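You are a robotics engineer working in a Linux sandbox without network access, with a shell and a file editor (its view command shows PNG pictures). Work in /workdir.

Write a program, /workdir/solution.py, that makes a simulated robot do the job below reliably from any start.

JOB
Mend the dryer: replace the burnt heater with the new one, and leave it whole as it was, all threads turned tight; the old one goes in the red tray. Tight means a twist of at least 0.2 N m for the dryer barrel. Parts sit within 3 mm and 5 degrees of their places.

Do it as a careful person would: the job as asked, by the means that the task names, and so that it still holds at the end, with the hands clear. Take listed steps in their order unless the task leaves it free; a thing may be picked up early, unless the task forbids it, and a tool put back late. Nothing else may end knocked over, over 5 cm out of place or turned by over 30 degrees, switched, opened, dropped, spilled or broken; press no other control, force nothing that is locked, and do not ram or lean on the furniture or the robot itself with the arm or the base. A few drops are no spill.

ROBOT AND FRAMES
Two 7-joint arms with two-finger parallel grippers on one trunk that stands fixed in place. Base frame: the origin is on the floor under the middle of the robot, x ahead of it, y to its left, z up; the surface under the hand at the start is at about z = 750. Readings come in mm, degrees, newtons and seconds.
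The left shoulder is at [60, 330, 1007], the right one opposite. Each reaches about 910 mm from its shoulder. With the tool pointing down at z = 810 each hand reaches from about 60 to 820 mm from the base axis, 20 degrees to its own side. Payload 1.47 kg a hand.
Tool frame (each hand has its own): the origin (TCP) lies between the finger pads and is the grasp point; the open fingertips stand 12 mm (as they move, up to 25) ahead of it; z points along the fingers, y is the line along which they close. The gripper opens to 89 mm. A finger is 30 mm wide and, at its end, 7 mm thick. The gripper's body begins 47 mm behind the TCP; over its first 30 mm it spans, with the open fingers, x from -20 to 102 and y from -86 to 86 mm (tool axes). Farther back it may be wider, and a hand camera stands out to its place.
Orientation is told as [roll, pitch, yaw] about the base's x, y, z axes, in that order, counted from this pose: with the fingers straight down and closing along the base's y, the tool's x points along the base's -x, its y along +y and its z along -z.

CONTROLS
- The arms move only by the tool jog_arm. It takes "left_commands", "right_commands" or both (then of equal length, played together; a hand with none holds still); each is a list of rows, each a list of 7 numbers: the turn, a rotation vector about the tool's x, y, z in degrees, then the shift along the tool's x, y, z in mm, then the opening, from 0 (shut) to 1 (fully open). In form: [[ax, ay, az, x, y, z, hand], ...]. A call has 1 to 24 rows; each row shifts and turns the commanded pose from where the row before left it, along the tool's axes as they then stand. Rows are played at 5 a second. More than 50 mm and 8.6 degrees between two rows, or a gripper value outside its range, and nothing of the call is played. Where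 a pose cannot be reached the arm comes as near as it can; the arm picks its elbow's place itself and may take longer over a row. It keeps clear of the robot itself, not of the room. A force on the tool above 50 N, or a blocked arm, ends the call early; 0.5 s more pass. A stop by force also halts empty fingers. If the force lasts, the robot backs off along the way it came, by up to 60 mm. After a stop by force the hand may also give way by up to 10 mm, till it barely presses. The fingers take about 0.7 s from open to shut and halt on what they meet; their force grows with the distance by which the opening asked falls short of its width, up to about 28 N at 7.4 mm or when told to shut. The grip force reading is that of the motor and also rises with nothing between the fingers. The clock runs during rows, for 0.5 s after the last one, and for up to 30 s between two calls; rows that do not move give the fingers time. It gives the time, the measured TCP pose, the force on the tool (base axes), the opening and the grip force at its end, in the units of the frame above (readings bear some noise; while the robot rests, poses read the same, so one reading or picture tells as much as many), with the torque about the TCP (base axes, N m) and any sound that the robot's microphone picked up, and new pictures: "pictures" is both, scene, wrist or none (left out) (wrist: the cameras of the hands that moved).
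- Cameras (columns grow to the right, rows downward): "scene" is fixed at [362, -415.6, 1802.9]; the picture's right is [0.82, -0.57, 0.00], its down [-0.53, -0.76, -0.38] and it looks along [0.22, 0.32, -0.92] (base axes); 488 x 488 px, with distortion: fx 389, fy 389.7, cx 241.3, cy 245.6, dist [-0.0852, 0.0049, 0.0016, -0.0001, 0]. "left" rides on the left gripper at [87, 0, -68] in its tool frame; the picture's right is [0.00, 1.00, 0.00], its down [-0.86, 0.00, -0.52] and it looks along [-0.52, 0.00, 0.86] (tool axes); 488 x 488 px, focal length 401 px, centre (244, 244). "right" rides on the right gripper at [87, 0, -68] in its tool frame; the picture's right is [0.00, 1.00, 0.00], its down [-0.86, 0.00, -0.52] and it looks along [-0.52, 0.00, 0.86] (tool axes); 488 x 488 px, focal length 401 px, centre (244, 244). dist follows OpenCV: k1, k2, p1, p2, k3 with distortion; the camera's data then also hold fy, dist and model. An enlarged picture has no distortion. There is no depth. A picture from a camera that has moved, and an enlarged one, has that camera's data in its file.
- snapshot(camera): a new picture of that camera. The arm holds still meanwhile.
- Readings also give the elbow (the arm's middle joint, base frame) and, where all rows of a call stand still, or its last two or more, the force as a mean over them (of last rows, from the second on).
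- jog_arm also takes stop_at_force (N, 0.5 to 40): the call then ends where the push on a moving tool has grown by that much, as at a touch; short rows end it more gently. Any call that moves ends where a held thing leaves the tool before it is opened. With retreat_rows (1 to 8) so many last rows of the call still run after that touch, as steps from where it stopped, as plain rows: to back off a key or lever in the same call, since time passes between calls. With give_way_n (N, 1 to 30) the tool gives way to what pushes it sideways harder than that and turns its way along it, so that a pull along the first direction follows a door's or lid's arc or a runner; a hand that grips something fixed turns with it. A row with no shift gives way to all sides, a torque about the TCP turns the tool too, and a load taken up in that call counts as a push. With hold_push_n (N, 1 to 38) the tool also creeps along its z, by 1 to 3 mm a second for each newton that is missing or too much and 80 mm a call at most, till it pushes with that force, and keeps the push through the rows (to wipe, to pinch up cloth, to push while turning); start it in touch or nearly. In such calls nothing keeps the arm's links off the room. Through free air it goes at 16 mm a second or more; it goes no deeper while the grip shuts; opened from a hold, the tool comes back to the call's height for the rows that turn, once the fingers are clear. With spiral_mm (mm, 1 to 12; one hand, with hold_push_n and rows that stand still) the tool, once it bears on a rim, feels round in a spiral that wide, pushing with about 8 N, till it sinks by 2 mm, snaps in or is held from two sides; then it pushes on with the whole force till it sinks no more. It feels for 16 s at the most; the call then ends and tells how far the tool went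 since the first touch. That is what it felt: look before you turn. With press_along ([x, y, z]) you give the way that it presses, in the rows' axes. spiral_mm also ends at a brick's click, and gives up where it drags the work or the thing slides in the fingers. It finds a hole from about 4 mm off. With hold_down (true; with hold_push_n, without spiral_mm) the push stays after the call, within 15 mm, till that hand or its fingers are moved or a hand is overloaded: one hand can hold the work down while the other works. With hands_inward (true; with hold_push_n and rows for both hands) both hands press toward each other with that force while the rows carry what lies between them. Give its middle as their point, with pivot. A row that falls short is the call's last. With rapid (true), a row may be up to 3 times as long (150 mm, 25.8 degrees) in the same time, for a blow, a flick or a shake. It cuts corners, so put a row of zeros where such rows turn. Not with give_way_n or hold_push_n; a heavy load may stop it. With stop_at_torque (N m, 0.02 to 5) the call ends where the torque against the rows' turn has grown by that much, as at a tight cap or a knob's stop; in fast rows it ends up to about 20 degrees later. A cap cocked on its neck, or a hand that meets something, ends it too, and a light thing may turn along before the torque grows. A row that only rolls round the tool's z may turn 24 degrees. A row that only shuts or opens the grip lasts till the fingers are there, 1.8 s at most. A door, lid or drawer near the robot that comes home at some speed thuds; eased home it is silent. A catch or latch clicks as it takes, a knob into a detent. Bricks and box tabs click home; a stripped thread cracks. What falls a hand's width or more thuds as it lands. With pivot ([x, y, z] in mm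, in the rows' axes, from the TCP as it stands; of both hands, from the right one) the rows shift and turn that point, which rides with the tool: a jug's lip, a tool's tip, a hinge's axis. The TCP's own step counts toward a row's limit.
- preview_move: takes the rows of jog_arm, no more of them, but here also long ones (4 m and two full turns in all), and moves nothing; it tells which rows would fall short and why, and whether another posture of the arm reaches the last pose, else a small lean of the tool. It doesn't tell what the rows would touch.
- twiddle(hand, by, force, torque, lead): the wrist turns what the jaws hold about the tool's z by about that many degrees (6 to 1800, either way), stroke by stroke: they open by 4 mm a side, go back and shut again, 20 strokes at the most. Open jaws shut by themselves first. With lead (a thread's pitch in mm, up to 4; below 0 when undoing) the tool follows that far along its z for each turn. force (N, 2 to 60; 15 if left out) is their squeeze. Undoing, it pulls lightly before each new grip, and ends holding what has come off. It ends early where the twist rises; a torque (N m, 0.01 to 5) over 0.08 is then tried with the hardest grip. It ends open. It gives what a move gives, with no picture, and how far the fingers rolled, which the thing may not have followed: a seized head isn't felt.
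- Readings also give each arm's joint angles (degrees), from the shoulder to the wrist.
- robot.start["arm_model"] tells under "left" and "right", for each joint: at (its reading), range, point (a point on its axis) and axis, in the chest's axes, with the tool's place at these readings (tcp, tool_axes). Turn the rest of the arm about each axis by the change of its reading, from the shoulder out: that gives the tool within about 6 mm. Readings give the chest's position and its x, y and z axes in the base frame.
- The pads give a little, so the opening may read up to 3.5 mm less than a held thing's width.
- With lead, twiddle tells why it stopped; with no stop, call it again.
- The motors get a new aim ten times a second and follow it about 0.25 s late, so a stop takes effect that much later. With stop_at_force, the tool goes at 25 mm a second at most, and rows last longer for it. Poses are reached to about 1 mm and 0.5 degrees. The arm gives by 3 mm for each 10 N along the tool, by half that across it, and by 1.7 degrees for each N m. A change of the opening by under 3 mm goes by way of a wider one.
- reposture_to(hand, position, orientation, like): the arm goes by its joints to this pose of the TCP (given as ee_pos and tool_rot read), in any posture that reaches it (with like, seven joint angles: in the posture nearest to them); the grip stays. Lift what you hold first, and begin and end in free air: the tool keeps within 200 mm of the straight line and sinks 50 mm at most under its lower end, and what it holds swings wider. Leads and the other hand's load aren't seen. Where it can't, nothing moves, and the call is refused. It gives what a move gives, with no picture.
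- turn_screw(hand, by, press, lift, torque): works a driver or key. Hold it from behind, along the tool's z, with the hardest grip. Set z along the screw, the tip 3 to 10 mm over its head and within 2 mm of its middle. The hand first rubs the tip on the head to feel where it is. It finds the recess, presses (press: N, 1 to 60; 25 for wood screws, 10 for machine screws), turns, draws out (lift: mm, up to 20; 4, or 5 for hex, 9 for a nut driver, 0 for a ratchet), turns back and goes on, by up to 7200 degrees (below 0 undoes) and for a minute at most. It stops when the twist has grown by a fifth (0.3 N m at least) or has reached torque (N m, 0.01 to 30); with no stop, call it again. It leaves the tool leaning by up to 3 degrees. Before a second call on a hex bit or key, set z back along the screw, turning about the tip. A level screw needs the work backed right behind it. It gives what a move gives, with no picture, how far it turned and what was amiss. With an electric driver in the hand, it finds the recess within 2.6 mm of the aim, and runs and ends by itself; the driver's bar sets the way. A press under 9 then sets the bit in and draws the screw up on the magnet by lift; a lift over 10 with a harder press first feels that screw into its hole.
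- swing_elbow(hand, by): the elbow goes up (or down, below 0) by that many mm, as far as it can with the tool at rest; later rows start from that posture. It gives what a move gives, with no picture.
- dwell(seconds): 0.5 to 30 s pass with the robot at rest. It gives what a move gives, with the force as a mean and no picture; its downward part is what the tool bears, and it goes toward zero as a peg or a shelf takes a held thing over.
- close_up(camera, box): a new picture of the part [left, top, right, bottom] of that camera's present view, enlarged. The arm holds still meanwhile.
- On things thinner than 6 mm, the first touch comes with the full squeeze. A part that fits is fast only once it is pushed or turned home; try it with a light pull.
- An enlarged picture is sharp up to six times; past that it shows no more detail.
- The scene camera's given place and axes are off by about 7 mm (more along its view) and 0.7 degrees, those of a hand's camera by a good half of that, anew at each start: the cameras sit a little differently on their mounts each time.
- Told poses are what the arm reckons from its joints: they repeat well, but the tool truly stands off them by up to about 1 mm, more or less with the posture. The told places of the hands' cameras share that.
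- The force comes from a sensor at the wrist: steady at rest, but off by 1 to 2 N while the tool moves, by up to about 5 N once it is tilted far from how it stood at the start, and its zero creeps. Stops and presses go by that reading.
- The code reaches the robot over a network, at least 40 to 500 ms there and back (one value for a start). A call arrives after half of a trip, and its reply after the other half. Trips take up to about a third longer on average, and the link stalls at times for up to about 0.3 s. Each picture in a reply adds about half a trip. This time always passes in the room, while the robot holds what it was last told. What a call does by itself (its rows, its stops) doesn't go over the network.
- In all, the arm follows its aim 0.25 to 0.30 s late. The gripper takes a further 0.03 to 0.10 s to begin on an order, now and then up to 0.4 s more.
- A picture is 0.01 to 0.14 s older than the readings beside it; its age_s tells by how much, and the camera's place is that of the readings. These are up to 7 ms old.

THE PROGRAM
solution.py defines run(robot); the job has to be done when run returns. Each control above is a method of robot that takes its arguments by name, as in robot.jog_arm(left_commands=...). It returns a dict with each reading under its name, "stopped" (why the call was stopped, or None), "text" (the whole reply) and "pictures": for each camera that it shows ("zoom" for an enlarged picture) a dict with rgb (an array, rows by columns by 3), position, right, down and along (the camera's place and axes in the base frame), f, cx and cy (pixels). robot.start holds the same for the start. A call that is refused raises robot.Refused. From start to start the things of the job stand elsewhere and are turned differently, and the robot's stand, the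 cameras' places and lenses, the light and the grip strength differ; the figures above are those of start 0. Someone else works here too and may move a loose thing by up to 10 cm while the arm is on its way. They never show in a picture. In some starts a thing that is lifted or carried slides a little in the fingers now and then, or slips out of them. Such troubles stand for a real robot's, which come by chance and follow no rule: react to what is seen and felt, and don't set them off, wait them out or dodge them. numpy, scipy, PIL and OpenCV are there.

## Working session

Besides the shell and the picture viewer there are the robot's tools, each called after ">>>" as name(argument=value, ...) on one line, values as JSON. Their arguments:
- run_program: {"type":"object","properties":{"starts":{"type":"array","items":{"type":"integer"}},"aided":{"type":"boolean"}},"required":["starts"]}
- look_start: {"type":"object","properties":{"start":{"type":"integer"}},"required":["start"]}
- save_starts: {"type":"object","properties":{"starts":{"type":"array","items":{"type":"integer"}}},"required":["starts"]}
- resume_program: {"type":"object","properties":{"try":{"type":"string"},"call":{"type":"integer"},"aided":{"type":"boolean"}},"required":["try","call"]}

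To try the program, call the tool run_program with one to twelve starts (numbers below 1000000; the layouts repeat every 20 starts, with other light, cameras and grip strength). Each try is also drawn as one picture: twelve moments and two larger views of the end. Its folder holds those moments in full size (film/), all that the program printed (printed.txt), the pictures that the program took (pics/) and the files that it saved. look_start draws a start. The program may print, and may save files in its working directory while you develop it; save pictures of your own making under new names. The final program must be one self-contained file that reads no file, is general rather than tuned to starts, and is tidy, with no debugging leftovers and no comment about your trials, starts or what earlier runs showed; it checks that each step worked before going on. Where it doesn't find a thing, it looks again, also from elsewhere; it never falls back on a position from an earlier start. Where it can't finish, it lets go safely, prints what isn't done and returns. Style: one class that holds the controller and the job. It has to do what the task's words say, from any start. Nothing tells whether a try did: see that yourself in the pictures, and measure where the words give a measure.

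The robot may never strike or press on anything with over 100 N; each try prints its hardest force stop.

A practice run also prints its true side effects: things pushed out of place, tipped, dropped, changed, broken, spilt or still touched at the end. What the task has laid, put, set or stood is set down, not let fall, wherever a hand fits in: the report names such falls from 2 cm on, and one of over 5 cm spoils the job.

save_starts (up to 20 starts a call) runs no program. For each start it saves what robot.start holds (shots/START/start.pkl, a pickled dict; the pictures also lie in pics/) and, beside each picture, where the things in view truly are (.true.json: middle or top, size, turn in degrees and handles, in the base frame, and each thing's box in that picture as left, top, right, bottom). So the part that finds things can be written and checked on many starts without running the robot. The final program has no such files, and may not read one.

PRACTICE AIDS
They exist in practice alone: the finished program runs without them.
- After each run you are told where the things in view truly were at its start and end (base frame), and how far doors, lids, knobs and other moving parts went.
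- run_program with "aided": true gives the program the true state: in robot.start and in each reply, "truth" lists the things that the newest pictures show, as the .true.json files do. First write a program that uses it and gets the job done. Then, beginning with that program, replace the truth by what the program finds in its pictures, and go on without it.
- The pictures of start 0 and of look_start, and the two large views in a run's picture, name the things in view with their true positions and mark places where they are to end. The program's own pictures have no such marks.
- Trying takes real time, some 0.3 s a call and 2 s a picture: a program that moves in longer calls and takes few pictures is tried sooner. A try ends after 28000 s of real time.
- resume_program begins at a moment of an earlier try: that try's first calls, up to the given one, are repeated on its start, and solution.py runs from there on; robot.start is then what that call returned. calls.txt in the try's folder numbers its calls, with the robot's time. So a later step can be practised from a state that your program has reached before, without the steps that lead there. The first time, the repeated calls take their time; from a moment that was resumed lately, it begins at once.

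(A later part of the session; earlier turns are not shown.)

>>> run_program(starts=[0,2,3,4,6,7,8,9,11,12,13,14], aided=true)

```text
start 0: the program ran to its end; ended at 285 s after 147 calls; force stops 0; side effects: none; picture: runs/012_start0/film.png
truly, at the start (base frame, mm): new heater middle [507.0, 184.0, 779.0], turned -28.0 degrees; front grille middle [480.0, 15.0, 874.0], turned -90.0 degrees; dryer barrel middle [480.0, 15.0, 849.0], turned -90.0 degrees; dryer nozzle middle [480.0, 15.0, 903.0], turned -90.0 degrees; red tray top [551.0, -240.0, 754.0], turned -97.0 degrees; spare dryer body middle [480.0, -44.0, 793.0], turned -90.0 degrees; dryer jig middle [480.0, -30.0, 775.0], turned -90.0 degrees; red tray middle [551.0, -240.0, 765.0], turned -97.0 degrees; heater board middle [552.0, 246.0, 754.0], turned -99.0 degrees; spray trigger middle [736.0, -30.0, 917.0], turned to -0.0 degrees (shut 0.0, open 20.0)
truly, at the end (base frame, mm): new heater middle [481.0, 16.0, 838.0], turned -39.0 degrees; front grille middle [480.0, 17.0, 874.0], turned -88.0 degrees; dryer barrel middle [480.0, 16.0, 849.0], turned -82.0 degrees; dryer nozzle middle [480.0, 16.0, 903.0], turned -82.0 degrees; burnt heater middle [551.0, -239.0, 778.0], turned -90.0 degrees; red tray top [551.0, -240.0, 754.0], turned -97.0 degrees; spare dryer body middle [480.0, -43.0, 793.0], turned -91.0 degrees; dryer jig middle [480.0, -30.0, 775.0], turned -90.0 degrees; spray bottle middle [715.0, -36.0, 853.0], turned -165.0 degrees; heater board middle [552.0, 246.0, 754.0], turned -99.0 degrees; red cloth middle [732.0, 69.0, 761.0], its own corners [[675.0, 14.0, 756.0], [659.0, 26.0, 757.0], [794.0, 29.0, 759.0], [808.0, 36.0, 756.0]], 43% lying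 open; red tray middle [551.0, -240.0, 765.0], turned -97.0 degrees; tray middle [760.0, 33.0, 759.0], turned -93.0 degrees; middle desk drawer middle [520.0, -202.0, 628.0], slid to 0.0 (shut 0.0, open 350.0); kettle switch middle [878.0, 134.0, 947.0], turned to 0.0 degrees (shut 0.0, open 14.0); left desk drawer middle [520.0, 428.0, 628.0], slid to 0.0 (shut 0.0, open 350.0)
truly, parts that move: spray trigger turns from 0 (shut) to 20 (open) degrees: -0 at the start, -0 to -0 on the way, -0 at the end; middle desk drawer slides from 0 (shut) to 350 (open) mm: 0 at the start, 0 to 0 on the way, 0 at the end; kettle switch turns from 0 (shut) to 14 (open) degrees: 0 at the start, 0 to 0 on the way, 0 at the end; left desk drawer slides from 0 (shut) to 350 (open) mm: 0 at the start, 0 to 0 on the way, 0 at the end

start 2: the program ran to its end; ended at 237 s after 121 calls; force stops 0; side effects: hd barrel is still touched; picture: runs/012_start2/film.png
truly, at the start (base frame, mm): new heater middle [418.0, 86.0, 774.0], turned 86.0 degrees; front grille middle [480.0, -35.0, 874.0], turned -90.0 degrees; dryer barrel middle [480.0, -35.0, 849.0], turned -90.0 degrees; dryer nozzle middle [480.0, -35.0, 903.0], turned -90.0 degrees; red tray top [551.0, -298.0, 754.0], turned -86.0 degrees; spare dryer body middle [480.0, -94.0, 793.0], turned -90.0 degrees; red tray middle [551.0, -298.0, 765.0], turned -86.0 degrees; dryer jig middle [480.0, -80.0, 775.0], turned -90.0 degrees; spray trigger middle [736.0, -80.0, 917.0], turned to -0.0 degrees (shut 0.0, open 20.0); heater board middle [530.0, 191.0, 754.0], turned -74.0 degrees; spray bottle middle [715.0, -86.0, 853.0], turned -165.0 degrees
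truly, at the end (base frame, mm): new heater middle [481.0, -36.0, 838.0], turned 31.0 degrees; dryer barrel middle [480.0, -36.0, 855.0], turned -90.0 degrees; dryer nozzle middle [481.0, -36.0, 909.0], turned -90.0 degrees; burnt heater middle [549.0, -299.0, 778.0], turned -89.0 degrees; red tray top [551.0, -298.0, 754.0], turned -86.0 degrees; spare dryer body middle [480.0, -94.0, 793.0], turned -90.0 degrees; dryer jig middle [480.0, -80.0, 775.0], turned -90.0 degrees; spray bottle middle [715.0, -86.0, 853.0], turned -165.0 degrees; heater board middle [530.0, 191.0, 754.0], turned -74.0 degrees; red cloth middle [732.0, 19.0, 761.0], its own corners [[675.0, -36.0, 756.0], [659.0, -24.0, 757.0], [794.0, -21.0, 759.0], [808.0, -14.0, 756.0]], 43% lying open; red tray middle [551.0, -298.0, 765.0], turned -86.0 degrees; tray middle [760.0, -17.0, 759.0], turned -93.0 degrees; middle desk drawer middle [520.0, -252.0, 628.0], slid to 0.0 (shut 0.0, open 350.0); kettle switch middle [878.0, 84.0, 947.0], turned to 0.0 degrees (shut 0.0, open 14.0); kettle middle [882.0, 158.0, 858.0], turned -93.0 degrees
truly, parts that move: spray trigger turns from 0 (shut) to 20 (open) degrees: -0 at the start, -0 to -0 on the way, -0 at the end; middle desk drawer slides from 0 (shut) to 350 (open) mm: 0 at the start, 0 to 0 on the way, 0 at the end; kettle switch turns from 0 (shut) to 14 (open) degrees: 0 at the start, 0 to 0 on the way, 0 at the end; left desk drawer slides from 0 (shut) to 350 (open) mm: 0 at the start, 0 to 0 on the way, 0 at the end

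start 3: the program ran to its end; ended at 178 s after 121 calls; force stops 0; side effects: hd barrel is still touched; picture: runs/012_start3/film.png
truly, at the start (base frame, mm): new heater middle [686.0, 120.0, 774.0], turned 115.0 degrees; front grille middle [580.0, -35.0, 874.0], turned -90.0 degrees; dryer barrel middle [580.0, -35.0, 849.0], turned -90.0 degrees; dryer nozzle middle [580.0, -35.0, 903.0], turned -90.0 degrees; red tray top [652.0, -310.0, 754.0], turned -91.0 degrees; heater board middle [590.0, 178.0, 754.0], turned -96.0 degrees; spare dryer body middle [580.0, -94.0, 793.0], turned -90.0 degrees
truly, at the end (base frame, mm): new heater middle [580.0, -35.0, 838.0], turned 87.0 degrees; heat shield middle [579.0, -34.0, 844.0], turned -89.0 degrees; dryer barrel middle [581.0, -33.0, 916.0], turned -90.0 degrees; dryer nozzle middle [582.0, -32.0, 970.0], turned -90.0 degrees; burnt heater middle [651.0, -312.0, 778.0], turned -90.0 degrees; red tray top [652.0, -310.0, 754.0], turned -91.0 degrees; spare dryer body middle [580.0, -94.0, 793.0], turned -90.0 degrees; dryer jig middle [580.0, -80.0, 775.0], turned -90.0 degrees; spray bottle middle [815.0, -86.0, 853.0], turned -165.0 degrees; heater board middle [590.0, 178.0, 754.0], turned -96.0 degrees; red cloth middle [832.0, 19.0, 761.0], its own corners [[775.0, -36.0, 756.0], [759.0, -24.0, 757.0], [894.0, -21.0, 759.0], [908.0, -14.0, 756.0]], 43% lying open; tray middle [860.0, -17.0, 759.0], turned -93.0 degrees; red tray middle [652.0, -310.0, 765.0], turned -91.0 degrees; middle desk drawer middle [620.0, -252.0, 628.0], slid to 0.0 (shut 0.0, open 350.0); kettle switch middle [978.0, 84.0, 947.0], turned to 0.0 degrees (shut 0.0, open 14.0)
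truly, parts that move: middle desk drawer slides from 0 (shut) to 350 (open) mm: 0 at the start, 0 to 0 on the way, 0 at the end; kettle switch turns from 0 (shut) to 14 (open) degrees: 0 at the start, 0 to 0 on the way, 0 at the end; left desk drawer slides from 0 (shut) to 350 (open) mm: 0 at the start, 0 to 0 on the way, 0 at the end

start 4: the program ran to its end; ended at 244 s after 148 calls; force stops 0; side effects: none; picture: runs/012_start4/film.png
truly, at the start (base frame, mm): new heater middle [479.0, 238.0, 782.0], turned 174.0 degrees; front grille middle [430.0, -35.0, 874.0], turned -90.0 degrees; dryer barrel middle [430.0, -35.0, 849.0], turned -90.0 degrees; dryer nozzle middle [430.0, -35.0, 903.0], turned -90.0 degrees; red tray top [501.0, -287.0, 754.0], turned -87.0 degrees; red tray middle [501.0, -287.0, 765.0], turned -87.0 degrees; spare dryer body middle [430.0, -94.0, 793.0], turned -90.0 degrees; spray trigger middle [686.0, -80.0, 917.0], turned to -0.0 degrees (shut 0.0, open 20.0); dryer jig middle [430.0, -80.0, 775.0], turned -90.0 degrees; spray bottle middle [665.0, -86.0, 853.0], turned -165.0 degrees; mug middle [610.0, -545.0, 792.0], turned -125.0 degrees; middle desk drawer middle [470.0, -252.0, 628.0], slid to 0.0 (shut 0.0, open 350.0)
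truly, at the end (base frame, mm): new heater middle [431.0, -35.0, 838.0], turned 144.0 degrees; front grille middle [431.0, -35.0, 874.0], turned -90.0 degrees; dryer barrel middle [431.0, -36.0, 849.0], turned -90.0 degrees; dryer nozzle middle [431.0, -36.0, 903.0], turned -90.0 degrees; burnt heater middle [501.0, -287.0, 778.0], turned -89.0 degrees; red tray top [501.0, -286.0, 754.0], turned -87.0 degrees; spare dryer body middle [430.0, -94.0, 793.0], turned -91.0 degrees; dryer jig middle [430.0, -80.0, 775.0], turned -90.0 degrees; spray bottle middle [665.0, -86.0, 853.0], turned -165.0 degrees; red cloth middle [682.0, 19.0, 761.0], its own corners [[625.0, -36.0, 756.0], [609.0, -24.0, 757.0], [744.0, -21.0, 759.0], [758.0, -14.0, 756.0]], 43% lying open; red tray middle [501.0, -286.0, 765.0], turned -87.0 degrees; heater board middle [518.0, 241.0, 754.0], turned -84.0 degrees; tray middle [710.0, -17.0, 759.0], turned -93.0 degrees; kettle switch middle [828.0, 84.0, 947.0], turned to 0.0 degrees (shut 0.0, open 14.0); left desk drawer middle [470.0, 378.0, 628.0], slid to 0.0 (shut 0.0, open 350.0)
truly, parts that move: spray trigger turns from 0 (shut) to 20 (open) degrees: -0 at the start, -0 to -0 on the way, -0 at the end; middle desk drawer slides from 0 (shut) to 350 (open) mm: 0 at the start, 0 to 0 on the way, 0 at the end; kettle switch turns from 0 (shut) to 14 (open) degrees: 0 at the start, 0 to 0 on the way, 0 at the end; left desk drawer slides from 0 (shut) to 350 (open) mm: 0 at the start, 0 to 0 on the way, 0 at the end; kettle lid turns from 0 (shut) to 80 (open) degrees: -0 at the start, -0 to -0 on the way, -0 at the end

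start 6: the program ran to its end; ended at 256 s after 147 calls; force stops 0; side effects: none; picture: runs/012_start6/film.png
truly, at the start (base frame, mm): new heater middle [587.0, 245.0, 782.0], turned -76.0 degrees; front grille middle [480.0, 65.0, 874.0], turned -90.0 degrees; dryer barrel middle [480.0, 65.0, 849.0], turned -90.0 degrees; dryer nozzle middle [480.0, 65.0, 903.0], turned -90.0 degrees; burnt heater middle [480.0, 65.0, 838.0], turned -90.0 degrees; red tray top [549.0, -198.0, 754.0], turned -97.0 degrees; spare dryer body middle [480.0, 6.0, 793.0], turned -90.0 degrees; heater board middle [545.0, 262.0, 754.0], turned -85.0 degrees; dryer jig middle [480.0, 20.0, 775.0], turned -90.0 degrees; red tray middle [549.0, -198.0, 765.0], turned -97.0 degrees
truly, at the end (base frame, mm): new heater middle [479.0, 64.0, 838.0], turned -83.0 degrees; front grille middle [479.0, 65.0, 874.0], turned -87.0 degrees; dryer barrel middle [479.0, 64.0, 849.0], turned -86.0 degrees; dryer nozzle middle [479.0, 64.0, 903.0], turned -86.0 degrees; burnt heater middle [550.0, -199.0, 778.0], turned -90.0 degrees; spare dryer body middle [479.0, 6.0, 793.0], turned -90.0 degrees; dryer jig middle [480.0, 20.0, 775.0], turned -90.0 degrees; spray bottle middle [715.0, 14.0, 853.0], turned -165.0 degrees; heater board middle [545.0, 262.0, 754.0], turned -85.0 degrees; red cloth middle [732.0, 119.0, 761.0], its own corners [[675.0, 64.0, 756.0], [659.0, 76.0, 757.0], [794.0, 79.0, 759.0], [808.0, 86.0, 756.0]], 43% lying open; red tray middle [549.0, -198.0, 765.0], turned -97.0 degrees; tray middle [760.0, 83.0, 759.0], turned -93.0 degrees; middle desk drawer middle [520.0, -152.0, 628.0], slid to 0.0 (shut 0.0, open 350.0); kettle switch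 middle [878.0, 184.0, 947.0], turned to 0.0 degrees (shut 0.0, open 14.0); left desk drawer middle [520.0, 478.0, 628.0], slid to 0.0 (shut 0.0, open 350.0)
truly, parts that move: middle desk drawer slides from 0 (shut) to 350 (open) mm: 0 at the start, 0 to 0 on the way, 0 at the end; kettle switch turns from 0 (shut) to 14 (open) degrees: 0 at the start, 0 to 0 on the way, 0 at the end; left desk drawer slides from 0 (shut) to 350 (open) mm: 0 at the start, 0 to 0 on the way, 0 at the end; kettle lid turns from 0 (shut) to 80 (open) degrees: -0 at the start, -0 to -0 on the way, -0 at the end

start 7: the program ran to its end; ended at 191 s after 121 calls; force stops 0; side effects: hd barrel is still touched; picture: runs/012_start7/film.png
truly, at the start (base frame, mm): new heater middle [493.0, 106.0, 774.0], turned -173.0 degrees; front grille middle [530.0, -35.0, 874.0], turned -90.0 degrees; dryer barrel middle [530.0, -35.0, 849.0], turned -90.0 degrees; dryer nozzle middle [530.0, -35.0, 903.0], turned -90.0 degrees; red tray top [586.0, -286.0, 754.0], turned -88.0 degrees; spare dryer body middle [530.0, -94.0, 793.0], turned -90.0 degrees; red tray middle [586.0, -286.0, 765.0], turned -88.0 degrees; dryer jig middle [530.0, -80.0, 775.0], turned -90.0 degrees; heater board middle [603.0, 243.0, 754.0], turned -68.0 degrees; spray trigger middle [786.0, -80.0, 917.0], turned to -0.0 degrees (shut 0.0, open 20.0)
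truly, at the end (base frame, mm): new heater middle [531.0, -36.0, 838.0], turned 153.0 degrees; dryer barrel middle [532.0, -39.0, 861.0], turned -89.0 degrees; dryer nozzle middle [534.0, -40.0, 915.0], turned -89.0 degrees; burnt heater middle [585.0, -287.0, 778.0], turned -89.0 degrees; red tray top [586.0, -286.0, 754.0], turned -88.0 degrees; spare dryer body middle [530.0, -94.0, 793.0], turned -90.0 degrees; dryer jig middle [530.0, -80.0, 775.0], turned -90.0 degrees; spray bottle middle [765.0, -86.0, 853.0], turned -165.0 degrees; spray trigger middle [786.0, -80.0, 917.0], turned to -0.0 degrees (shut 0.0, open 20.0); red tray middle [586.0, -286.0, 765.0], turned -88.0 degrees; red cloth middle [782.0, 19.0, 761.0], its own corners [[725.0, -36.0, 756.0], [709.0, -25.0, 757.0], [844.0, -21.0, 759.0], [858.0, -14.0, 756.0]], 43% lying open; tray middle [810.0, -17.0, 759.0], turned -93.0 degrees; heater board middle [603.0, 243.0, 754.0], turned -68.0 degrees; middle desk drawer middle [570.0, -252.0, 628.0], slid to 0.0 (shut 0.0, open 350.0); kettle switch middle [928.0, 84.0, 947.0], turned to 0.0 degrees (shut 0.0, open 14.0)
truly, parts that move: spray trigger turns from 0 (shut) to 20 (open) degrees: -0 at the start, -0 to -0 on the way, -0 at the end; middle desk drawer slides from 0 (shut) to 350 (open) mm: 0 at the start, 0 to 0 on the way, 0 at the end; kettle switch turns from 0 (shut) to 14 (open) degrees: 0 at the start, 0 to 0 on the way, 0 at the end; left desk drawer slides from 0 (shut) to 350 (open) mm: 0 at the start, 0 to 0 on the way, 0 at the end

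start 8: the program ran to its end; ended at 191 s after 116 calls; force stops 0; side effects: spray bottle tipped; spray bottle was pushed out of place; hd barrel is still touched; picture: runs/012_start8/film.png
truly, at the start (base frame, mm): new heater middle [479.0, 73.0, 778.0], turned 87.0 degrees; front grille middle [480.0, -85.0, 874.0], turned -90.0 degrees; dryer barrel middle [480.0, -85.0, 849.0], turned -90.0 degrees; dryer nozzle middle [480.0, -85.0, 903.0], turned -90.0 degrees; burnt heater middle [480.0, -85.0, 838.0], turned -90.0 degrees; red tray top [545.0, -346.0, 754.0], turned -96.0 degrees; spare dryer body middle [480.0, -144.0, 793.0], turned -90.0 degrees; dryer jig middle [480.0, -130.0, 775.0], turned -90.0 degrees; heater board middle [542.0, 150.0, 754.0], turned -73.0 degrees
truly, at the end (base frame, mm): new heater middle [684.0, -53.0, 779.0], turned 71.0 degrees; heat shield middle [753.0, -54.0, 781.0], turned -87.0 degrees; front grille middle [824.0, -60.0, 764.0], turned -91.0 degrees; dryer barrel middle [724.0, -144.0, 939.0], turned -86.0 degrees; dryer nozzle middle [724.0, -144.0, 993.0], turned -86.0 degrees; burnt heater middle [544.0, -346.0, 778.0], turned -89.0 degrees; red tray top [545.0, -346.0, 754.0], turned -96.0 degrees; spray bottle middle [811.0, -89.0, 784.0], turned 150.0 degrees; tray middle [760.0, -67.0, 759.0], turned -92.0 degrees; kettle switch middle [878.0, 34.0, 947.0], turned to 0.0 degrees (shut 0.0, open 14.0); red cloth middle [736.0, -31.0, 759.0], its own corners [[679.0, -87.0, 756.0], [664.0, -74.0, 760.0], [798.0, -73.0, 762.0], [812.0, -62.0, 755.0]], 43% lying open; spare dryer body middle [480.0, -143.0, 793.0], turned -89.0 degrees; kettle lid middle [884.0, 135.0, 942.0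], turned to -0.0 degrees (shut 0.0, open 80.0); heater board middle [542.0, 150.0, 754.0], turned -73.0 degrees; dryer jig middle [480.0, -130.0, 775.0], turned -90.0 degrees; kettle middle [882.0, 108.0, 858.0], turned -93.0 degrees
truly, parts that move: middle desk drawer slides from 0 (shut) to 350 (open) mm: 0 at the start, 0 to 0 on the way, 0 at the end; kettle switch turns from 0 (shut) to 14 (open) degrees: 0 at the start, 0 to 0 on the way, 0 at the end; left desk drawer slides from 0 (shut) to 350 (open) mm: 0 at the start, 0 to 0 on the way, 0 at the end; kettle lid turns from 0 (shut) to 80 (open) degrees: -0 at the start, -0 to -0 on the way, -0 at the end; spray trigger turns from 0 (shut) to 20 (open) degrees: -0 at the start, -0 to -0 on the way, -0 at the end

start 9: the program ran to its end; ended at 181 s after 121 calls; force stops 0; side effects: hd body tipped; hd body was pushed out of place; hd barrel is still touched; hd nozzle is still touched; picture: runs/012_start9/film.png
truly, at the start (base frame, mm): new heater middle [522.0, 155.0, 774.0], turned 50.0 degrees; front grille middle [580.0, 15.0, 874.0], turned -90.0 degrees; dryer barrel middle [580.0, 15.0, 849.0], turned -90.0 degrees; dryer nozzle middle [580.0, 15.0, 903.0], turned -90.0 degrees; red tray top [654.0, -242.0, 754.0], turned -75.0 degrees; spare dryer body middle [580.0, -44.0, 793.0], turned -90.0 degrees; dryer jig middle [580.0, -30.0, 775.0], turned -90.0 degrees; heater board middle [566.0, 273.0, 754.0], turned -91.0 degrees
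truly, at the end (base frame, mm): new heater middle [607.0, 55.0, 835.0], turned 0.0 degrees; heat shield middle [610.0, 59.0, 839.0], turned -107.0 degrees; front grille middle [621.0, 76.0, 861.0], turned -111.0 degrees; dryer barrel middle [576.0, 11.0, 882.0], turned -88.0 degrees; dryer nozzle middle [578.0, 14.0, 936.0], turned -88.0 degrees; burnt heater middle [653.0, -244.0, 778.0], turned -90.0 degrees; red tray top [654.0, -242.0, 754.0], turned -75.0 degrees; spare dryer body middle [602.0, -19.0, 834.0], turned -77.0 degrees; dryer jig middle [580.0, -30.0, 775.0], turned -90.0 degrees; spray bottle middle [815.0, -36.0, 853.0], turned -165.0 degrees; heater board middle [566.0, 273.0, 754.0], turned -91.0 degrees; red cloth middle [832.0, 69.0, 761.0], its own corners [[775.0, 14.0, 756.0], [759.0, 25.0, 757.0], [894.0, 29.0, 759.0], [908.0, 36.0, 756.0]], 43% lying open; red tray middle [654.0, -242.0, 765.0], turned -75.0 degrees; tray middle [860.0, 33.0, 759.0], turned -93.0 degrees; middle desk drawer middle [620.0, -202.0, 628.0], slid to 0.0 (shut 0.0, open 350.0); kettle switch middle [978.0, 134.0, 947.0], turned to 0.0 degrees (shut 0.0, open 14.0)
truly, parts that move: middle desk drawer slides from 0 (shut) to 350 (open) mm: 0 at the start, 0 to 0 on the way, 0 at the end; kettle switch turns from 0 (shut) to 14 (open) degrees: 0 at the start, 0 to 0 on the way, 0 at the end; left desk drawer slides from 0 (shut) to 350 (open) mm: 0 at the start, 0 to 0 on the way, 0 at the end

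start 11: the program ran to its end; ended at 225 s after 121 calls; force stops 0; side effects: hd barrel is still touched; picture: runs/012_start11/film.png
truly, at the start (base frame, mm): new heater middle [478.0, 173.0, 774.0], turned 120.0 degrees; front grille middle [480.0, 15.0, 874.0], turned -90.0 degrees; dryer barrel middle [480.0, 15.0, 849.0], turned -90.0 degrees; dryer nozzle middle [480.0, 15.0, 903.0], turned -90.0 degrees; red tray top [533.0, -255.0, 754.0], turned -89.0 degrees; spare dryer body middle [480.0, -44.0, 793.0], turned -90.0 degrees; dryer jig middle [480.0, -30.0, 775.0], turned -90.0 degrees; heater board middle [547.0, 243.0, 754.0], turned -108.0 degrees; red tray middle [533.0, -255.0, 765.0], turned -89.0 degrees; spray trigger middle [736.0, -30.0, 917.0], turned to -0.0 degrees (shut 0.0, open 20.0)
truly, at the end (base frame, mm): new heater middle [481.0, 14.0, 838.0], turned 90.0 degrees; dryer barrel middle [482.0, 14.0, 856.0], turned -89.0 degrees; dryer nozzle middle [485.0, 14.0, 910.0], turned -89.0 degrees; burnt heater middle [533.0, -256.0, 778.0], turned -88.0 degrees; red tray top [533.0, -255.0, 754.0], turned -89.0 degrees; spare dryer body middle [480.0, -44.0, 793.0], turned -90.0 degrees; dryer jig middle [480.0, -30.0, 775.0], turned -90.0 degrees; spray bottle middle [715.0, -36.0, 853.0], turned -165.0 degrees; spray trigger middle [736.0, -30.0, 917.0], turned to -0.0 degrees (shut 0.0, open 20.0); heater board middle [547.0, 243.0, 754.0], turned -108.0 degrees; red cloth middle [732.0, 69.0, 761.0], its own corners [[675.0, 14.0, 756.0], [659.0, 26.0, 757.0], [794.0, 29.0, 759.0], [808.0, 36.0, 756.0]], 43% lying open; red tray middle [533.0, -255.0, 765.0], turned -89.0 degrees; tray middle [760.0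, 33.0, 759.0], turned -93.0 degrees; middle desk drawer middle [520.0, -202.0, 628.0], slid to 0.0 (shut 0.0, open 350.0); kettle switch middle [878.0, 134.0, 947.0], turned to 0.0 degrees (shut 0.0, open 14.0); kettle middle [882.0, 208.0, 858.0], turned -93.0 degrees
truly, parts that move: spray trigger turns from 0 (shut) to 20 (open) degrees: -0 at the start, -0 to -0 on the way, -0 at the end; middle desk drawer slides from 0 (shut) to 350 (open) mm: 0 at the start, 0 to 0 on the way, 0 at the end; kettle switch turns from 0 (shut) to 14 (open) degrees: 0 at the start, 0 to 0 on the way, 0 at the end; left desk drawer slides from 0 (shut) to 350 (open) mm: 0 at the start, 0 to 0 on the way, 0 at the end

start 12: the program ran to its end; ended at 197 s after 121 calls; force stops 0; side effects: hd barrel is still touched; picture: runs/012_start12/film.png
truly, at the start (base frame, mm): new heater middle [535.0, 474.0, 774.0], turned -149.0 degrees; front grille middle [430.0, 115.0, 874.0], turned -90.0 degrees; dryer barrel middle [430.0, 115.0, 849.0], turned -90.0 degrees; dryer nozzle middle [430.0, 115.0, 903.0], turned -90.0 degrees; red tray top [503.0, -145.0, 754.0], turned -82.0 degrees; spare dryer body middle [430.0, 56.0, 793.0], turned -90.0 degrees; red tray middle [503.0, -145.0, 765.0], turned -82.0 degrees; dryer jig middle [430.0, 70.0, 775.0], turned -90.0 degrees; heater board middle [477.0, 307.0, 754.0], turned -68.0 degrees
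truly, at the end (base frame, mm): new heater middle [429.0, 115.0, 838.0], turned -150.0 degrees; dryer barrel middle [430.0, 115.0, 855.0], turned -90.0 degrees; dryer nozzle middle [430.0, 115.0, 909.0], turned -90.0 degrees; burnt heater middle [503.0, -145.0, 778.0], turned -89.0 degrees; red tray top [503.0, -144.0, 754.0], turned -82.0 degrees; spare dryer body middle [430.0, 57.0, 793.0], turned -89.0 degrees; dryer jig middle [430.0, 70.0, 775.0], turned -90.0 degrees; heater board middle [477.0, 307.0, 754.0], turned -68.0 degrees; spray bottle middle [665.0, 64.0, 853.0], turned -165.0 degrees; red cloth middle [682.0, 169.0, 761.0], its own corners [[625.0, 114.0, 756.0], [609.0, 126.0, 757.0], [744.0, 129.0, 759.0], [758.0, 136.0, 756.0]], 43% lying open; red tray middle [503.0, -144.0, 765.0], turned -82.0 degrees; tray middle [710.0, 133.0, 759.0], turned -93.0 degrees; middle desk drawer middle [470.0, -102.0, 628.0], slid to 0.0 (shut 0.0, open 350.0); kettle switch middle [828.0, 234.0, 947.0], turned to 0.0 degrees (shut 0.0, open 14.0); kettle middle [832.0, 308.0, 858.0], turned -93.0 degrees; left desk drawer middle [470.0, 528.0, 628.0], slid to 0.0 (shut 0.0, open 350.0)
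truly, parts that move: middle desk drawer slides from 0 (shut) to 350 (open) mm: 0 at the start, 0 to 0 on the way, 0 at the end; kettle switch turns from 0 (shut) to 14 (open) degrees: 0 at the start, 0 to 0 on the way, 0 at the end; left desk drawer slides from 0 (shut) to 350 (open) mm: 0 at the start, 0 to 0 on the way, 0 at the end; kettle lid turns from 0 (shut) to 80 (open) degrees: -0 at the start, -0 to -0 on the way, -0 at the end

start 13: the program ran to its end; ended at 221 s after 147 calls; force stops 0; side effects: none; picture: runs/012_start13/film.png
truly, at the start (base frame, mm): new heater middle [574.0, 255.0, 774.0], turned 98.0 degrees; front grille middle [430.0, -35.0, 874.0], turned -90.0 degrees; dryer barrel middle [430.0, -35.0, 849.0], turned -90.0 degrees; dryer nozzle middle [430.0, -35.0, 903.0], turned -90.0 degrees; burnt heater middle [430.0, -35.0, 838.0], turned -90.0 degrees; red tray top [493.0, -296.0, 754.0], turned -89.0 degrees; spare dryer body middle [430.0, -94.0, 793.0], turned -90.0 degrees; dryer jig middle [430.0, -80.0, 775.0], turned -90.0 degrees; heater board middle [423.0, 154.0, 754.0], turned -66.0 degrees; red tray middle [493.0, -296.0, 765.0], turned -89.0 degrees; spray bottle middle [665.0, -86.0, 853.0], turned -165.0 degrees
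truly, at the end (base frame, mm): new heater middle [431.0, -35.0, 838.0], turned 90.0 degrees; front grille middle [431.0, -35.0, 874.0], turned -90.0 degrees; dryer barrel middle [431.0, -35.0, 849.0], turned -86.0 degrees; dryer nozzle middle [431.0, -35.0, 903.0], turned -86.0 degrees; burnt heater middle [494.0, -295.0, 778.0], turned -89.0 degrees; red tray top [493.0, -296.0, 754.0], turned -89.0 degrees; spare dryer body middle [430.0, -94.0, 793.0], turned -91.0 degrees; dryer jig middle [430.0, -80.0, 775.0], turned -90.0 degrees; heater board middle [423.0, 154.0, 754.0], turned -66.0 degrees; spray bottle middle [665.0, -86.0, 853.0], turned -165.0 degrees; red cloth middle [682.0, 19.0, 761.0], its own corners [[625.0, -36.0, 756.0], [609.0, -24.0, 757.0], [744.0, -21.0, 759.0], [758.0, -14.0, 756.0]], 43% lying open; red tray middle [493.0, -296.0, 765.0], turned -89.0 degrees; tray middle [710.0, -17.0, 759.0], turned -93.0 degrees; middle desk drawer middle [470.0, -252.0, 628.0], slid to 0.0 (shut 0.0, open 350.0); kettle switch middle [828.0, 84.0, 947.0], turned to 0.0 degrees (shut 0.0, open 14.0); left desk drawer middle [470.0, 378.0, 628.0], slid to 0.0 (shut 0.0, open 350.0)
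truly, parts that move: middle desk drawer slides from 0 (shut) to 350 (open) mm: 0 at the start, 0 to 0 on the way, 0 at the end; kettle switch turns from 0 (shut) to 14 (open) degrees: 0 at the start, 0 to 0 on the way, 0 at the end; left desk drawer slides from 0 (shut) to 350 (open) mm: 0 at the start, 0 to 0 on the way, 0 at the end; kettle lid turns from 0 (shut) to 80 (open) degrees: -0 at the start, -0 to -0 on the way, -0 at the end

start 14: the program ran to its end; ended at 202 s after 116 calls; force stops 0; side effects: hd barrel is still touched; picture: runs/012_start14/film.png
truly, at the start (base frame, mm): new heater middle [565.0, 260.0, 778.0], turned -156.0 degrees; front grille middle [580.0, -35.0, 874.0], turned -90.0 degrees; dryer barrel middle [580.0, -35.0, 849.0], turned -90.0 degrees; dryer nozzle middle [580.0, -35.0, 903.0], turned -90.0 degrees; red tray top [664.0, -291.0, 754.0], turned -79.0 degrees; spare dryer body middle [580.0, -94.0, 793.0], turned -90.0 degrees
truly, at the end (base frame, mm): new heater middle [710.0, -78.0, 777.0], turned 37.0 degrees; heat shield middle [714.0, -71.0, 823.0], turned -84.0 degrees; front grille middle [712.0, -60.0, 850.0], turned -85.0 degrees; dryer barrel middle [702.0, -75.0, 940.0], turned -90.0 degrees; dryer nozzle middle [702.0, -75.0, 994.0], turned -90.0 degrees; burnt heater middle [664.0, -291.0, 778.0], turned -91.0 degrees; red tray top [664.0, -291.0, 754.0], turned -79.0 degrees; spray bottle middle [815.0, -86.0, 853.0], turned -165.0 degrees; spare dryer body middle [580.0, -94.0, 793.0], turned -89.0 degrees; dryer jig middle [580.0, -80.0, 775.0], turned -90.0 degrees; red cloth middle [832.0, 19.0, 761.0], its own corners [[775.0, -36.0, 756.0], [759.0, -25.0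, 757.0], [894.0, -21.0, 759.0], [908.0, -14.0, 756.0]], 43% lying open; tray middle [860.0, -17.0, 759.0], turned -93.0 degrees; red tray middle [664.0, -291.0, 765.0], turned -79.0 degrees; heater board middle [640.0, 231.0, 754.0], turned -90.0 degrees; kettle switch middle [978.0, 84.0, 947.0], turned to 0.0 degrees (shut 0.0, open 14.0); kettle lid middle [984.0, 185.0, 942.0], turned to -0.0 degrees (shut 0.0, open 80.0)
truly, parts that move: spray trigger turns from 0 (shut) to 20 (open) degrees: -0 at the start, -0 to -0 on the way, -0 at the end; middle desk drawer slides from 0 (shut) to 350 (open) mm: 0 at the start, 0 to 0 on the way, 0 at the end; kettle switch turns from 0 (shut) to 14 (open) degrees: 0 at the start, 0 to 0 on the way, 0 at the end; left desk drawer slides from 0 (shut) to 350 (open) mm: 0 at the start, 0 to 0 on the way, 0 at the end; kettle lid turns from 0 (shut) to 80 (open) degrees: -0 at the start, -0 to -0 on the way, -0 at the end
```

```bash
cd /workdir; for s in 8 14; do echo == $s; awk '/p20_l/,/p27_r/' runs/012_start$s/log.txt | cut -c1-170 | grep -v '^move.*w 8' | head -42; done
```

```text
== 8
   pic p20_l_newwide
       new heater [479.0, 73.0, 778.0] yaw 87.0 tilt 10 rel [   0.2   -0.5 -122.5]
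move t 134.1 [479.5, 73.4, 844.8] [0.1, -0.1, 117.0] F [0.3, 0.3, 0.1] Mz -0.01 w 70.7 0.1 J7 -35.7 
   pic p21_l_new
       new heater [479.0, 73.0, 778.0] yaw 87.0 tilt 10 rel [ -0.5  -0.4 -66.8]
roll -60 t 135.6 [479.3, 72.9, 845.1] [0.0, -0.2, 57.0] F [0.1, 0.0, -0.3] Mz 0.01 w 70.7 0.1 J7 -93.2 
   pic p22_l_new
       new heater [479.0, 73.0, 778.0] yaw 87.0 tilt 10 rel [ -0.3   0.1 -67.1]
move t 137.9 [479.1, 73.4, 792.6] [0.1, -0.1, 57.2] F [0.1, 0.0, -0.3] Mz 0.01 w 70.7 0.0 J7 -94.9 
grip t 139.3 [479.0, 73.4, 792.8] [0.1, -0.1, 57.1] F [-0.2, 0.5, 0.0] Mz 0.0 w 38.0 27.8 J7 -94.9 
move t 141.0 [478.7, 73.8, 880.6] [0.0, -0.2, 57.1] F [0.6, 0.0, -0.5] Mz 0.0 w 38.0 28.1 J7 -92.8 
move t 143.7 [480.2, -85.3, 880.7] [-0.1, 0.0, -0.1] F [0.3, 0.0, -0.5] Mz 0.0 w 38.0 27.7 J7 -135.2 
   pic p23_l_heldnew
       new heater [479.0, -85.0, 866.0] yaw 31.0 tilt 13 rel [ -1.2   0.3 -14.7]
       spare dryer body [480.0, -143.0, 793.0] yaw -89.0 tilt 0 rel [ -0.2 -57.7 -87.7]
fin error 1.0
move t 145.1 [481.6, -84.5, 880.2] [0.0, 0.0, -0.1] F [0.1, 0.4, -0.5] Mz 0.0 w 38.0 27.7 J7 -135.3 
down t 147.9 [482.4, -84.8, 867.4] [0.0, 0.1, -0.1] F [0.1, 0.2, -0.5] Mz 0.01 w 38.0 27.8 J7 -135.2 STOP
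grip t 149.2 [481.0, -84.9, 867.1] [0.0, 0.1, -0.1] F [0.2, 0.3, -0.1] Mz 0.01 w 61.9 0.0 J7 -135.1 
move t 150.4 [478.5, -85.3, 900.9] [-0.1, 0.0, -0.1] F [0.6, 0.4, -0.2] Mz 0.0 w 61.9 0.0 J7 -134.8 
   pic p24_l_newin
       new heater [686.0, -53.0, 780.0] yaw 71.0 tilt 85 rel [ 207.5   32.3 -120.9]
       spare dryer body [480.0, -143.0, 793.0] yaw -89.0 tilt 0 rel [   1.5  -57.7 -107.9]
move t 154.0 [397.8, 194.2, 1040.3] [-0.1, -0.2, 0.0] F [0.3, 0.3, -0.3] Mz 0.0 w 61.9 0.1 J7 -154.8 
   pic p25_r_shield
       heat shield [396.0, -310.0, 777.0] yaw -89.0 tilt 0 rel [  1.3   0.8 -73.7]
       front grille [396.0, -310.0, 807.0] yaw -89.0 tilt 0 rel [  1.3   0.8 -43.7]
move t 156.7 [396.5, -310.6, 850.7] [0.1, 0.1, -0.1] F [0.0, 0.9, 0.3] Mz -0.01 w 71.5 0.1 J7 -153.0 
move t 158.4 [396.0, -309.9, 793.3] [0.1, 0.1, -0.1] F [-0.2, 0.4, 0.2] Mz 0.0 w 71.5 0.2 J7 -159.0 
grip t 160.3 [395.9, -309.9, 793.3] [0.1, 0.1, -0.1] F [-0.3, 0.5, 0.6] Mz -0.01 w 47.3 27.6 J7 -159.0 
move t 162.5 [395.9, -310.3, 918.8] [0.0, 0.1, -0.1] F [0.2, 0.4, 0.1] Mz -0.01 w 47.3 27.8 J7 -151.9 
move t 166.2 [686.7, -53.8, 918.1] [0.1, 0.1, -0.1] F [-0.3, 0.4, -0.1] Mz 0.0 w 47.3 28.0 J7 -168.2 
   pic p26_r_hovershield
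       new heater [686.0, -53.0, 780.0] yaw 71.0 tilt 85 rel [  -0.7    0.8 -138.1]
       heat shield [687.0, -53.0, 902.0] yaw -89.0 tilt 0 rel [  0.3   0.8 -16.1]
       front grille [687.0, -53.0, 932.0] yaw -89.0 tilt 0 rel [ 0.3  0.8 13.9]
down t 171.8 [686.6, -53.8, 849.0] [0.1, 0.1, -0.1] F [0.0, 0.4, -0.1] Mz -0.01 w 47.3 27.9 J7 -170.6 
grip t 172.9 [686.9, -53.8, 850.0] [0.1, 0.1, -0.1] F [-0.1, 0.2, 0.5] Mz 0.0 w 71.2 0.0 J7 -170.6 
move t 174.3 [686.7, -53.5, 915.5] [0.1, 0.1, -0.1] F [0.0, 0.6, 0.0] Mz -0.01 w 71.2 0.1 J7 -168.8 
   pic p27_r_stack
== 14
   pic p20_l_newwide
       new heater [565.0, 260.0, 778.0] yaw -156.0 tilt 12 rel [  -0.8   -0.2 -121.2]
move t 140.7 [566.2, 260.7, 844.2] [0.0, 0.0, 114.1] F [0.2, -0.1, 0.2] Mz 0.02 w 70.8 0.0 J7 -66.9 
   pic p21_l_new
       new heater [565.0, 260.0, 778.0] yaw -156.0 tilt 12 rel [ -1.2  -0.7 -66.2]
roll -60 t 142.5 [566.1, 260.3, 844.3] [0.0, -0.2, 54.0] F [0.2, -0.1, 0.4] Mz 0.02 w 70.8 0.0 J7 -124.2 
   pic p22_l_new
       new heater [565.0, 260.0, 778.0] yaw -156.0 tilt 12 rel [ -1.1  -0.3 -66.3]
move t 145.0 [565.9, 260.4, 791.9] [0.0, -0.2, 54.1] F [0.3, 0.0, 0.3] Mz 0.02 w 70.8 0.0 J7 -126.1 
grip t 146.4 [566.4, 260.1, 793.4] [-0.2, -0.2, 54.1] F [-0.7, -0.1, 2.0] Mz 0.01 w 37.7 27.7 J7 -126.2 
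move t 148.2 [565.2, 260.4, 879.1] [-0.1, -0.2, 54.1] F [-0.2, -0.2, -0.4] Mz 0.02 w 37.7 28.5 J7 -122.3 
move t 151.5 [580.8, -36.2, 878.9] [0.0, -0.3, 0.3] F [0.2, 0.2, 0.1] Mz 0.02 w 37.7 28.4 J7 -146.5 
   pic p23_l_heldnew
       new heater [581.0, -36.0, 867.0] yaw 145.0 tilt 8 rel [  0.2   0.2 -11.9]
       spare dryer body [580.0, -94.0, 793.0] yaw -89.0 tilt 0 rel [ -0.8 -57.8 -85.9]
fin error -5.0
move t 153.3 [580.8, -36.0, 879.0] [0.0, -0.3, 0.3] F [0.4, 0.0, 0.1] Mz 0.02 w 37.7 28.6 J7 -146.5 
down t 156.3 [580.8, -36.0, 864.2] [0.0, -0.3, 0.3] F [-0.2, -0.4, -0.1] Mz 0.02 w 37.7 28.3 J7 -146.4 STOP
grip t 157.5 [580.9, -36.1, 864.4] [0.0, -0.3, 0.3] F [0.1, -0.2, 0.0] Mz 0.02 w 62.0 0.0 J7 -146.4 
move t 158.8 [579.9, -36.2, 901.1] [0.1, -0.1, -0.4] F [0.0, 0.1, 0.4] Mz 0.01 w 62.0 0.0 J7 -146.7 
   pic p24_l_newin
       new heater [713.0, -72.0, 778.0] yaw 38.0 tilt 121 rel [ 133.1  -35.8 -123.1]
       spare dryer body [580.0, -94.0, 793.0] yaw -89.0 tilt 0 rel [ 1.000e-01 -5.780e+01 -1.081e+02]
move t 162.0 [500.7, 245.5, 1041.3] [0.2, -0.1, -0.3] F [0.0, -0.2, 0.2] Mz 0.02 w 62.0 0.1 J7 -168.3 
   pic p25_r_shield
       heat shield [496.0, -261.0, 777.0] yaw -89.0 tilt 0 rel [  1.5  -1.8 -72.8]
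       front grille [496.0, -261.0, 807.0] yaw -89.0 tilt 0 rel [  1.5  -1.8 -42.8]
move t 165.1 [495.3, -260.0, 850.1] [0.1, -0.1, -0.3] F [0.0, -0.7, 0.1] Mz -0.01 w 71.5 0.1 J7 -152.7 
move t 166.9 [495.2, -259.8, 792.3] [0.1, -0.1, -0.2] F [0.2, -0.5, 0.2] Mz 0.0 w 71.5 0.1 J7 -144.3 
grip t 168.9 [495.2, -259.9, 792.5] [0.2, -0.2, -0.2] F [0.4, -0.4, 0.4] Mz 0.0 w 47.2 27.6 J7 -144.4 
move t 171.2 [495.1, -260.5, 918.5] [0.1, -0.1, -0.3] F [-0.5, 0.1, 0.4] Mz -0.01 w 47.2 27.9 J7 -156.5 
move t 176.2 [713.3, -72.1, 918.8] [0.1, -0.1, -0.2] F [0.0, -0.3, -0.4] Mz 0.0 w 47.2 28.0 J7 -153.3 
   pic p26_r_hovershield
       new heater [713.0, -72.0, 778.0] yaw 38.0 tilt 121 rel [-3.000e-01  1.000e-01 -1.408e+02]
       heat shield [714.0, -72.0, 904.0] yaw -89.0 tilt 0 rel [  0.7   0.1 -14.8]
       front grille [714.0, -72.0, 934.0] yaw -89.0 tilt 0 rel [ 0.7  0.1 15.2]
down t 182.1 [713.8, -72.6, 850.1] [0.1, -0.1, -0.3] F [-0.1, -0.4, -0.3] Mz 0.0 w 47.2 27.9 J7 -151.6 
grip t 183.5 [713.7, -72.4, 850.3] [0.1, -0.1, -0.3] F [-0.1, -0.2, -0.3] Mz -0.01 w 71.3 0.1 J7 -151.6 
move t 184.9 [713.1, -72.1, 915.4] [0.2, -0.2, -0.3] F [0.2, -0.3, 0.1] Mz -0.01 w 71.3 0.0 J7 -153.1 
   pic p27_r_stack
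```

```bash
cd /workdir; python - <<'E'
import cv2,numpy as np,glob
I=[]
for s in (8,14,9,0):
  for n in ('p22','p23','p24'):
    f=glob.glob(f'runs/012_start{s}/{n}*.png')[0]
    im=cv2.resize(cv2.imread(f),(330,330),interpolation=cv2.INTER_AREA); im=(255*(im/255.)**.75).astype(np.uint8); cv2.putText(im,f'{s} {n}',(4,14),0,.5,(0,255,255),1); I.append(im)
cv2.imwrite('v.png',np.vstack([np.hstack(I[i:i+6]) for i in (0,6)]))
E
```

```text
(no output)
```

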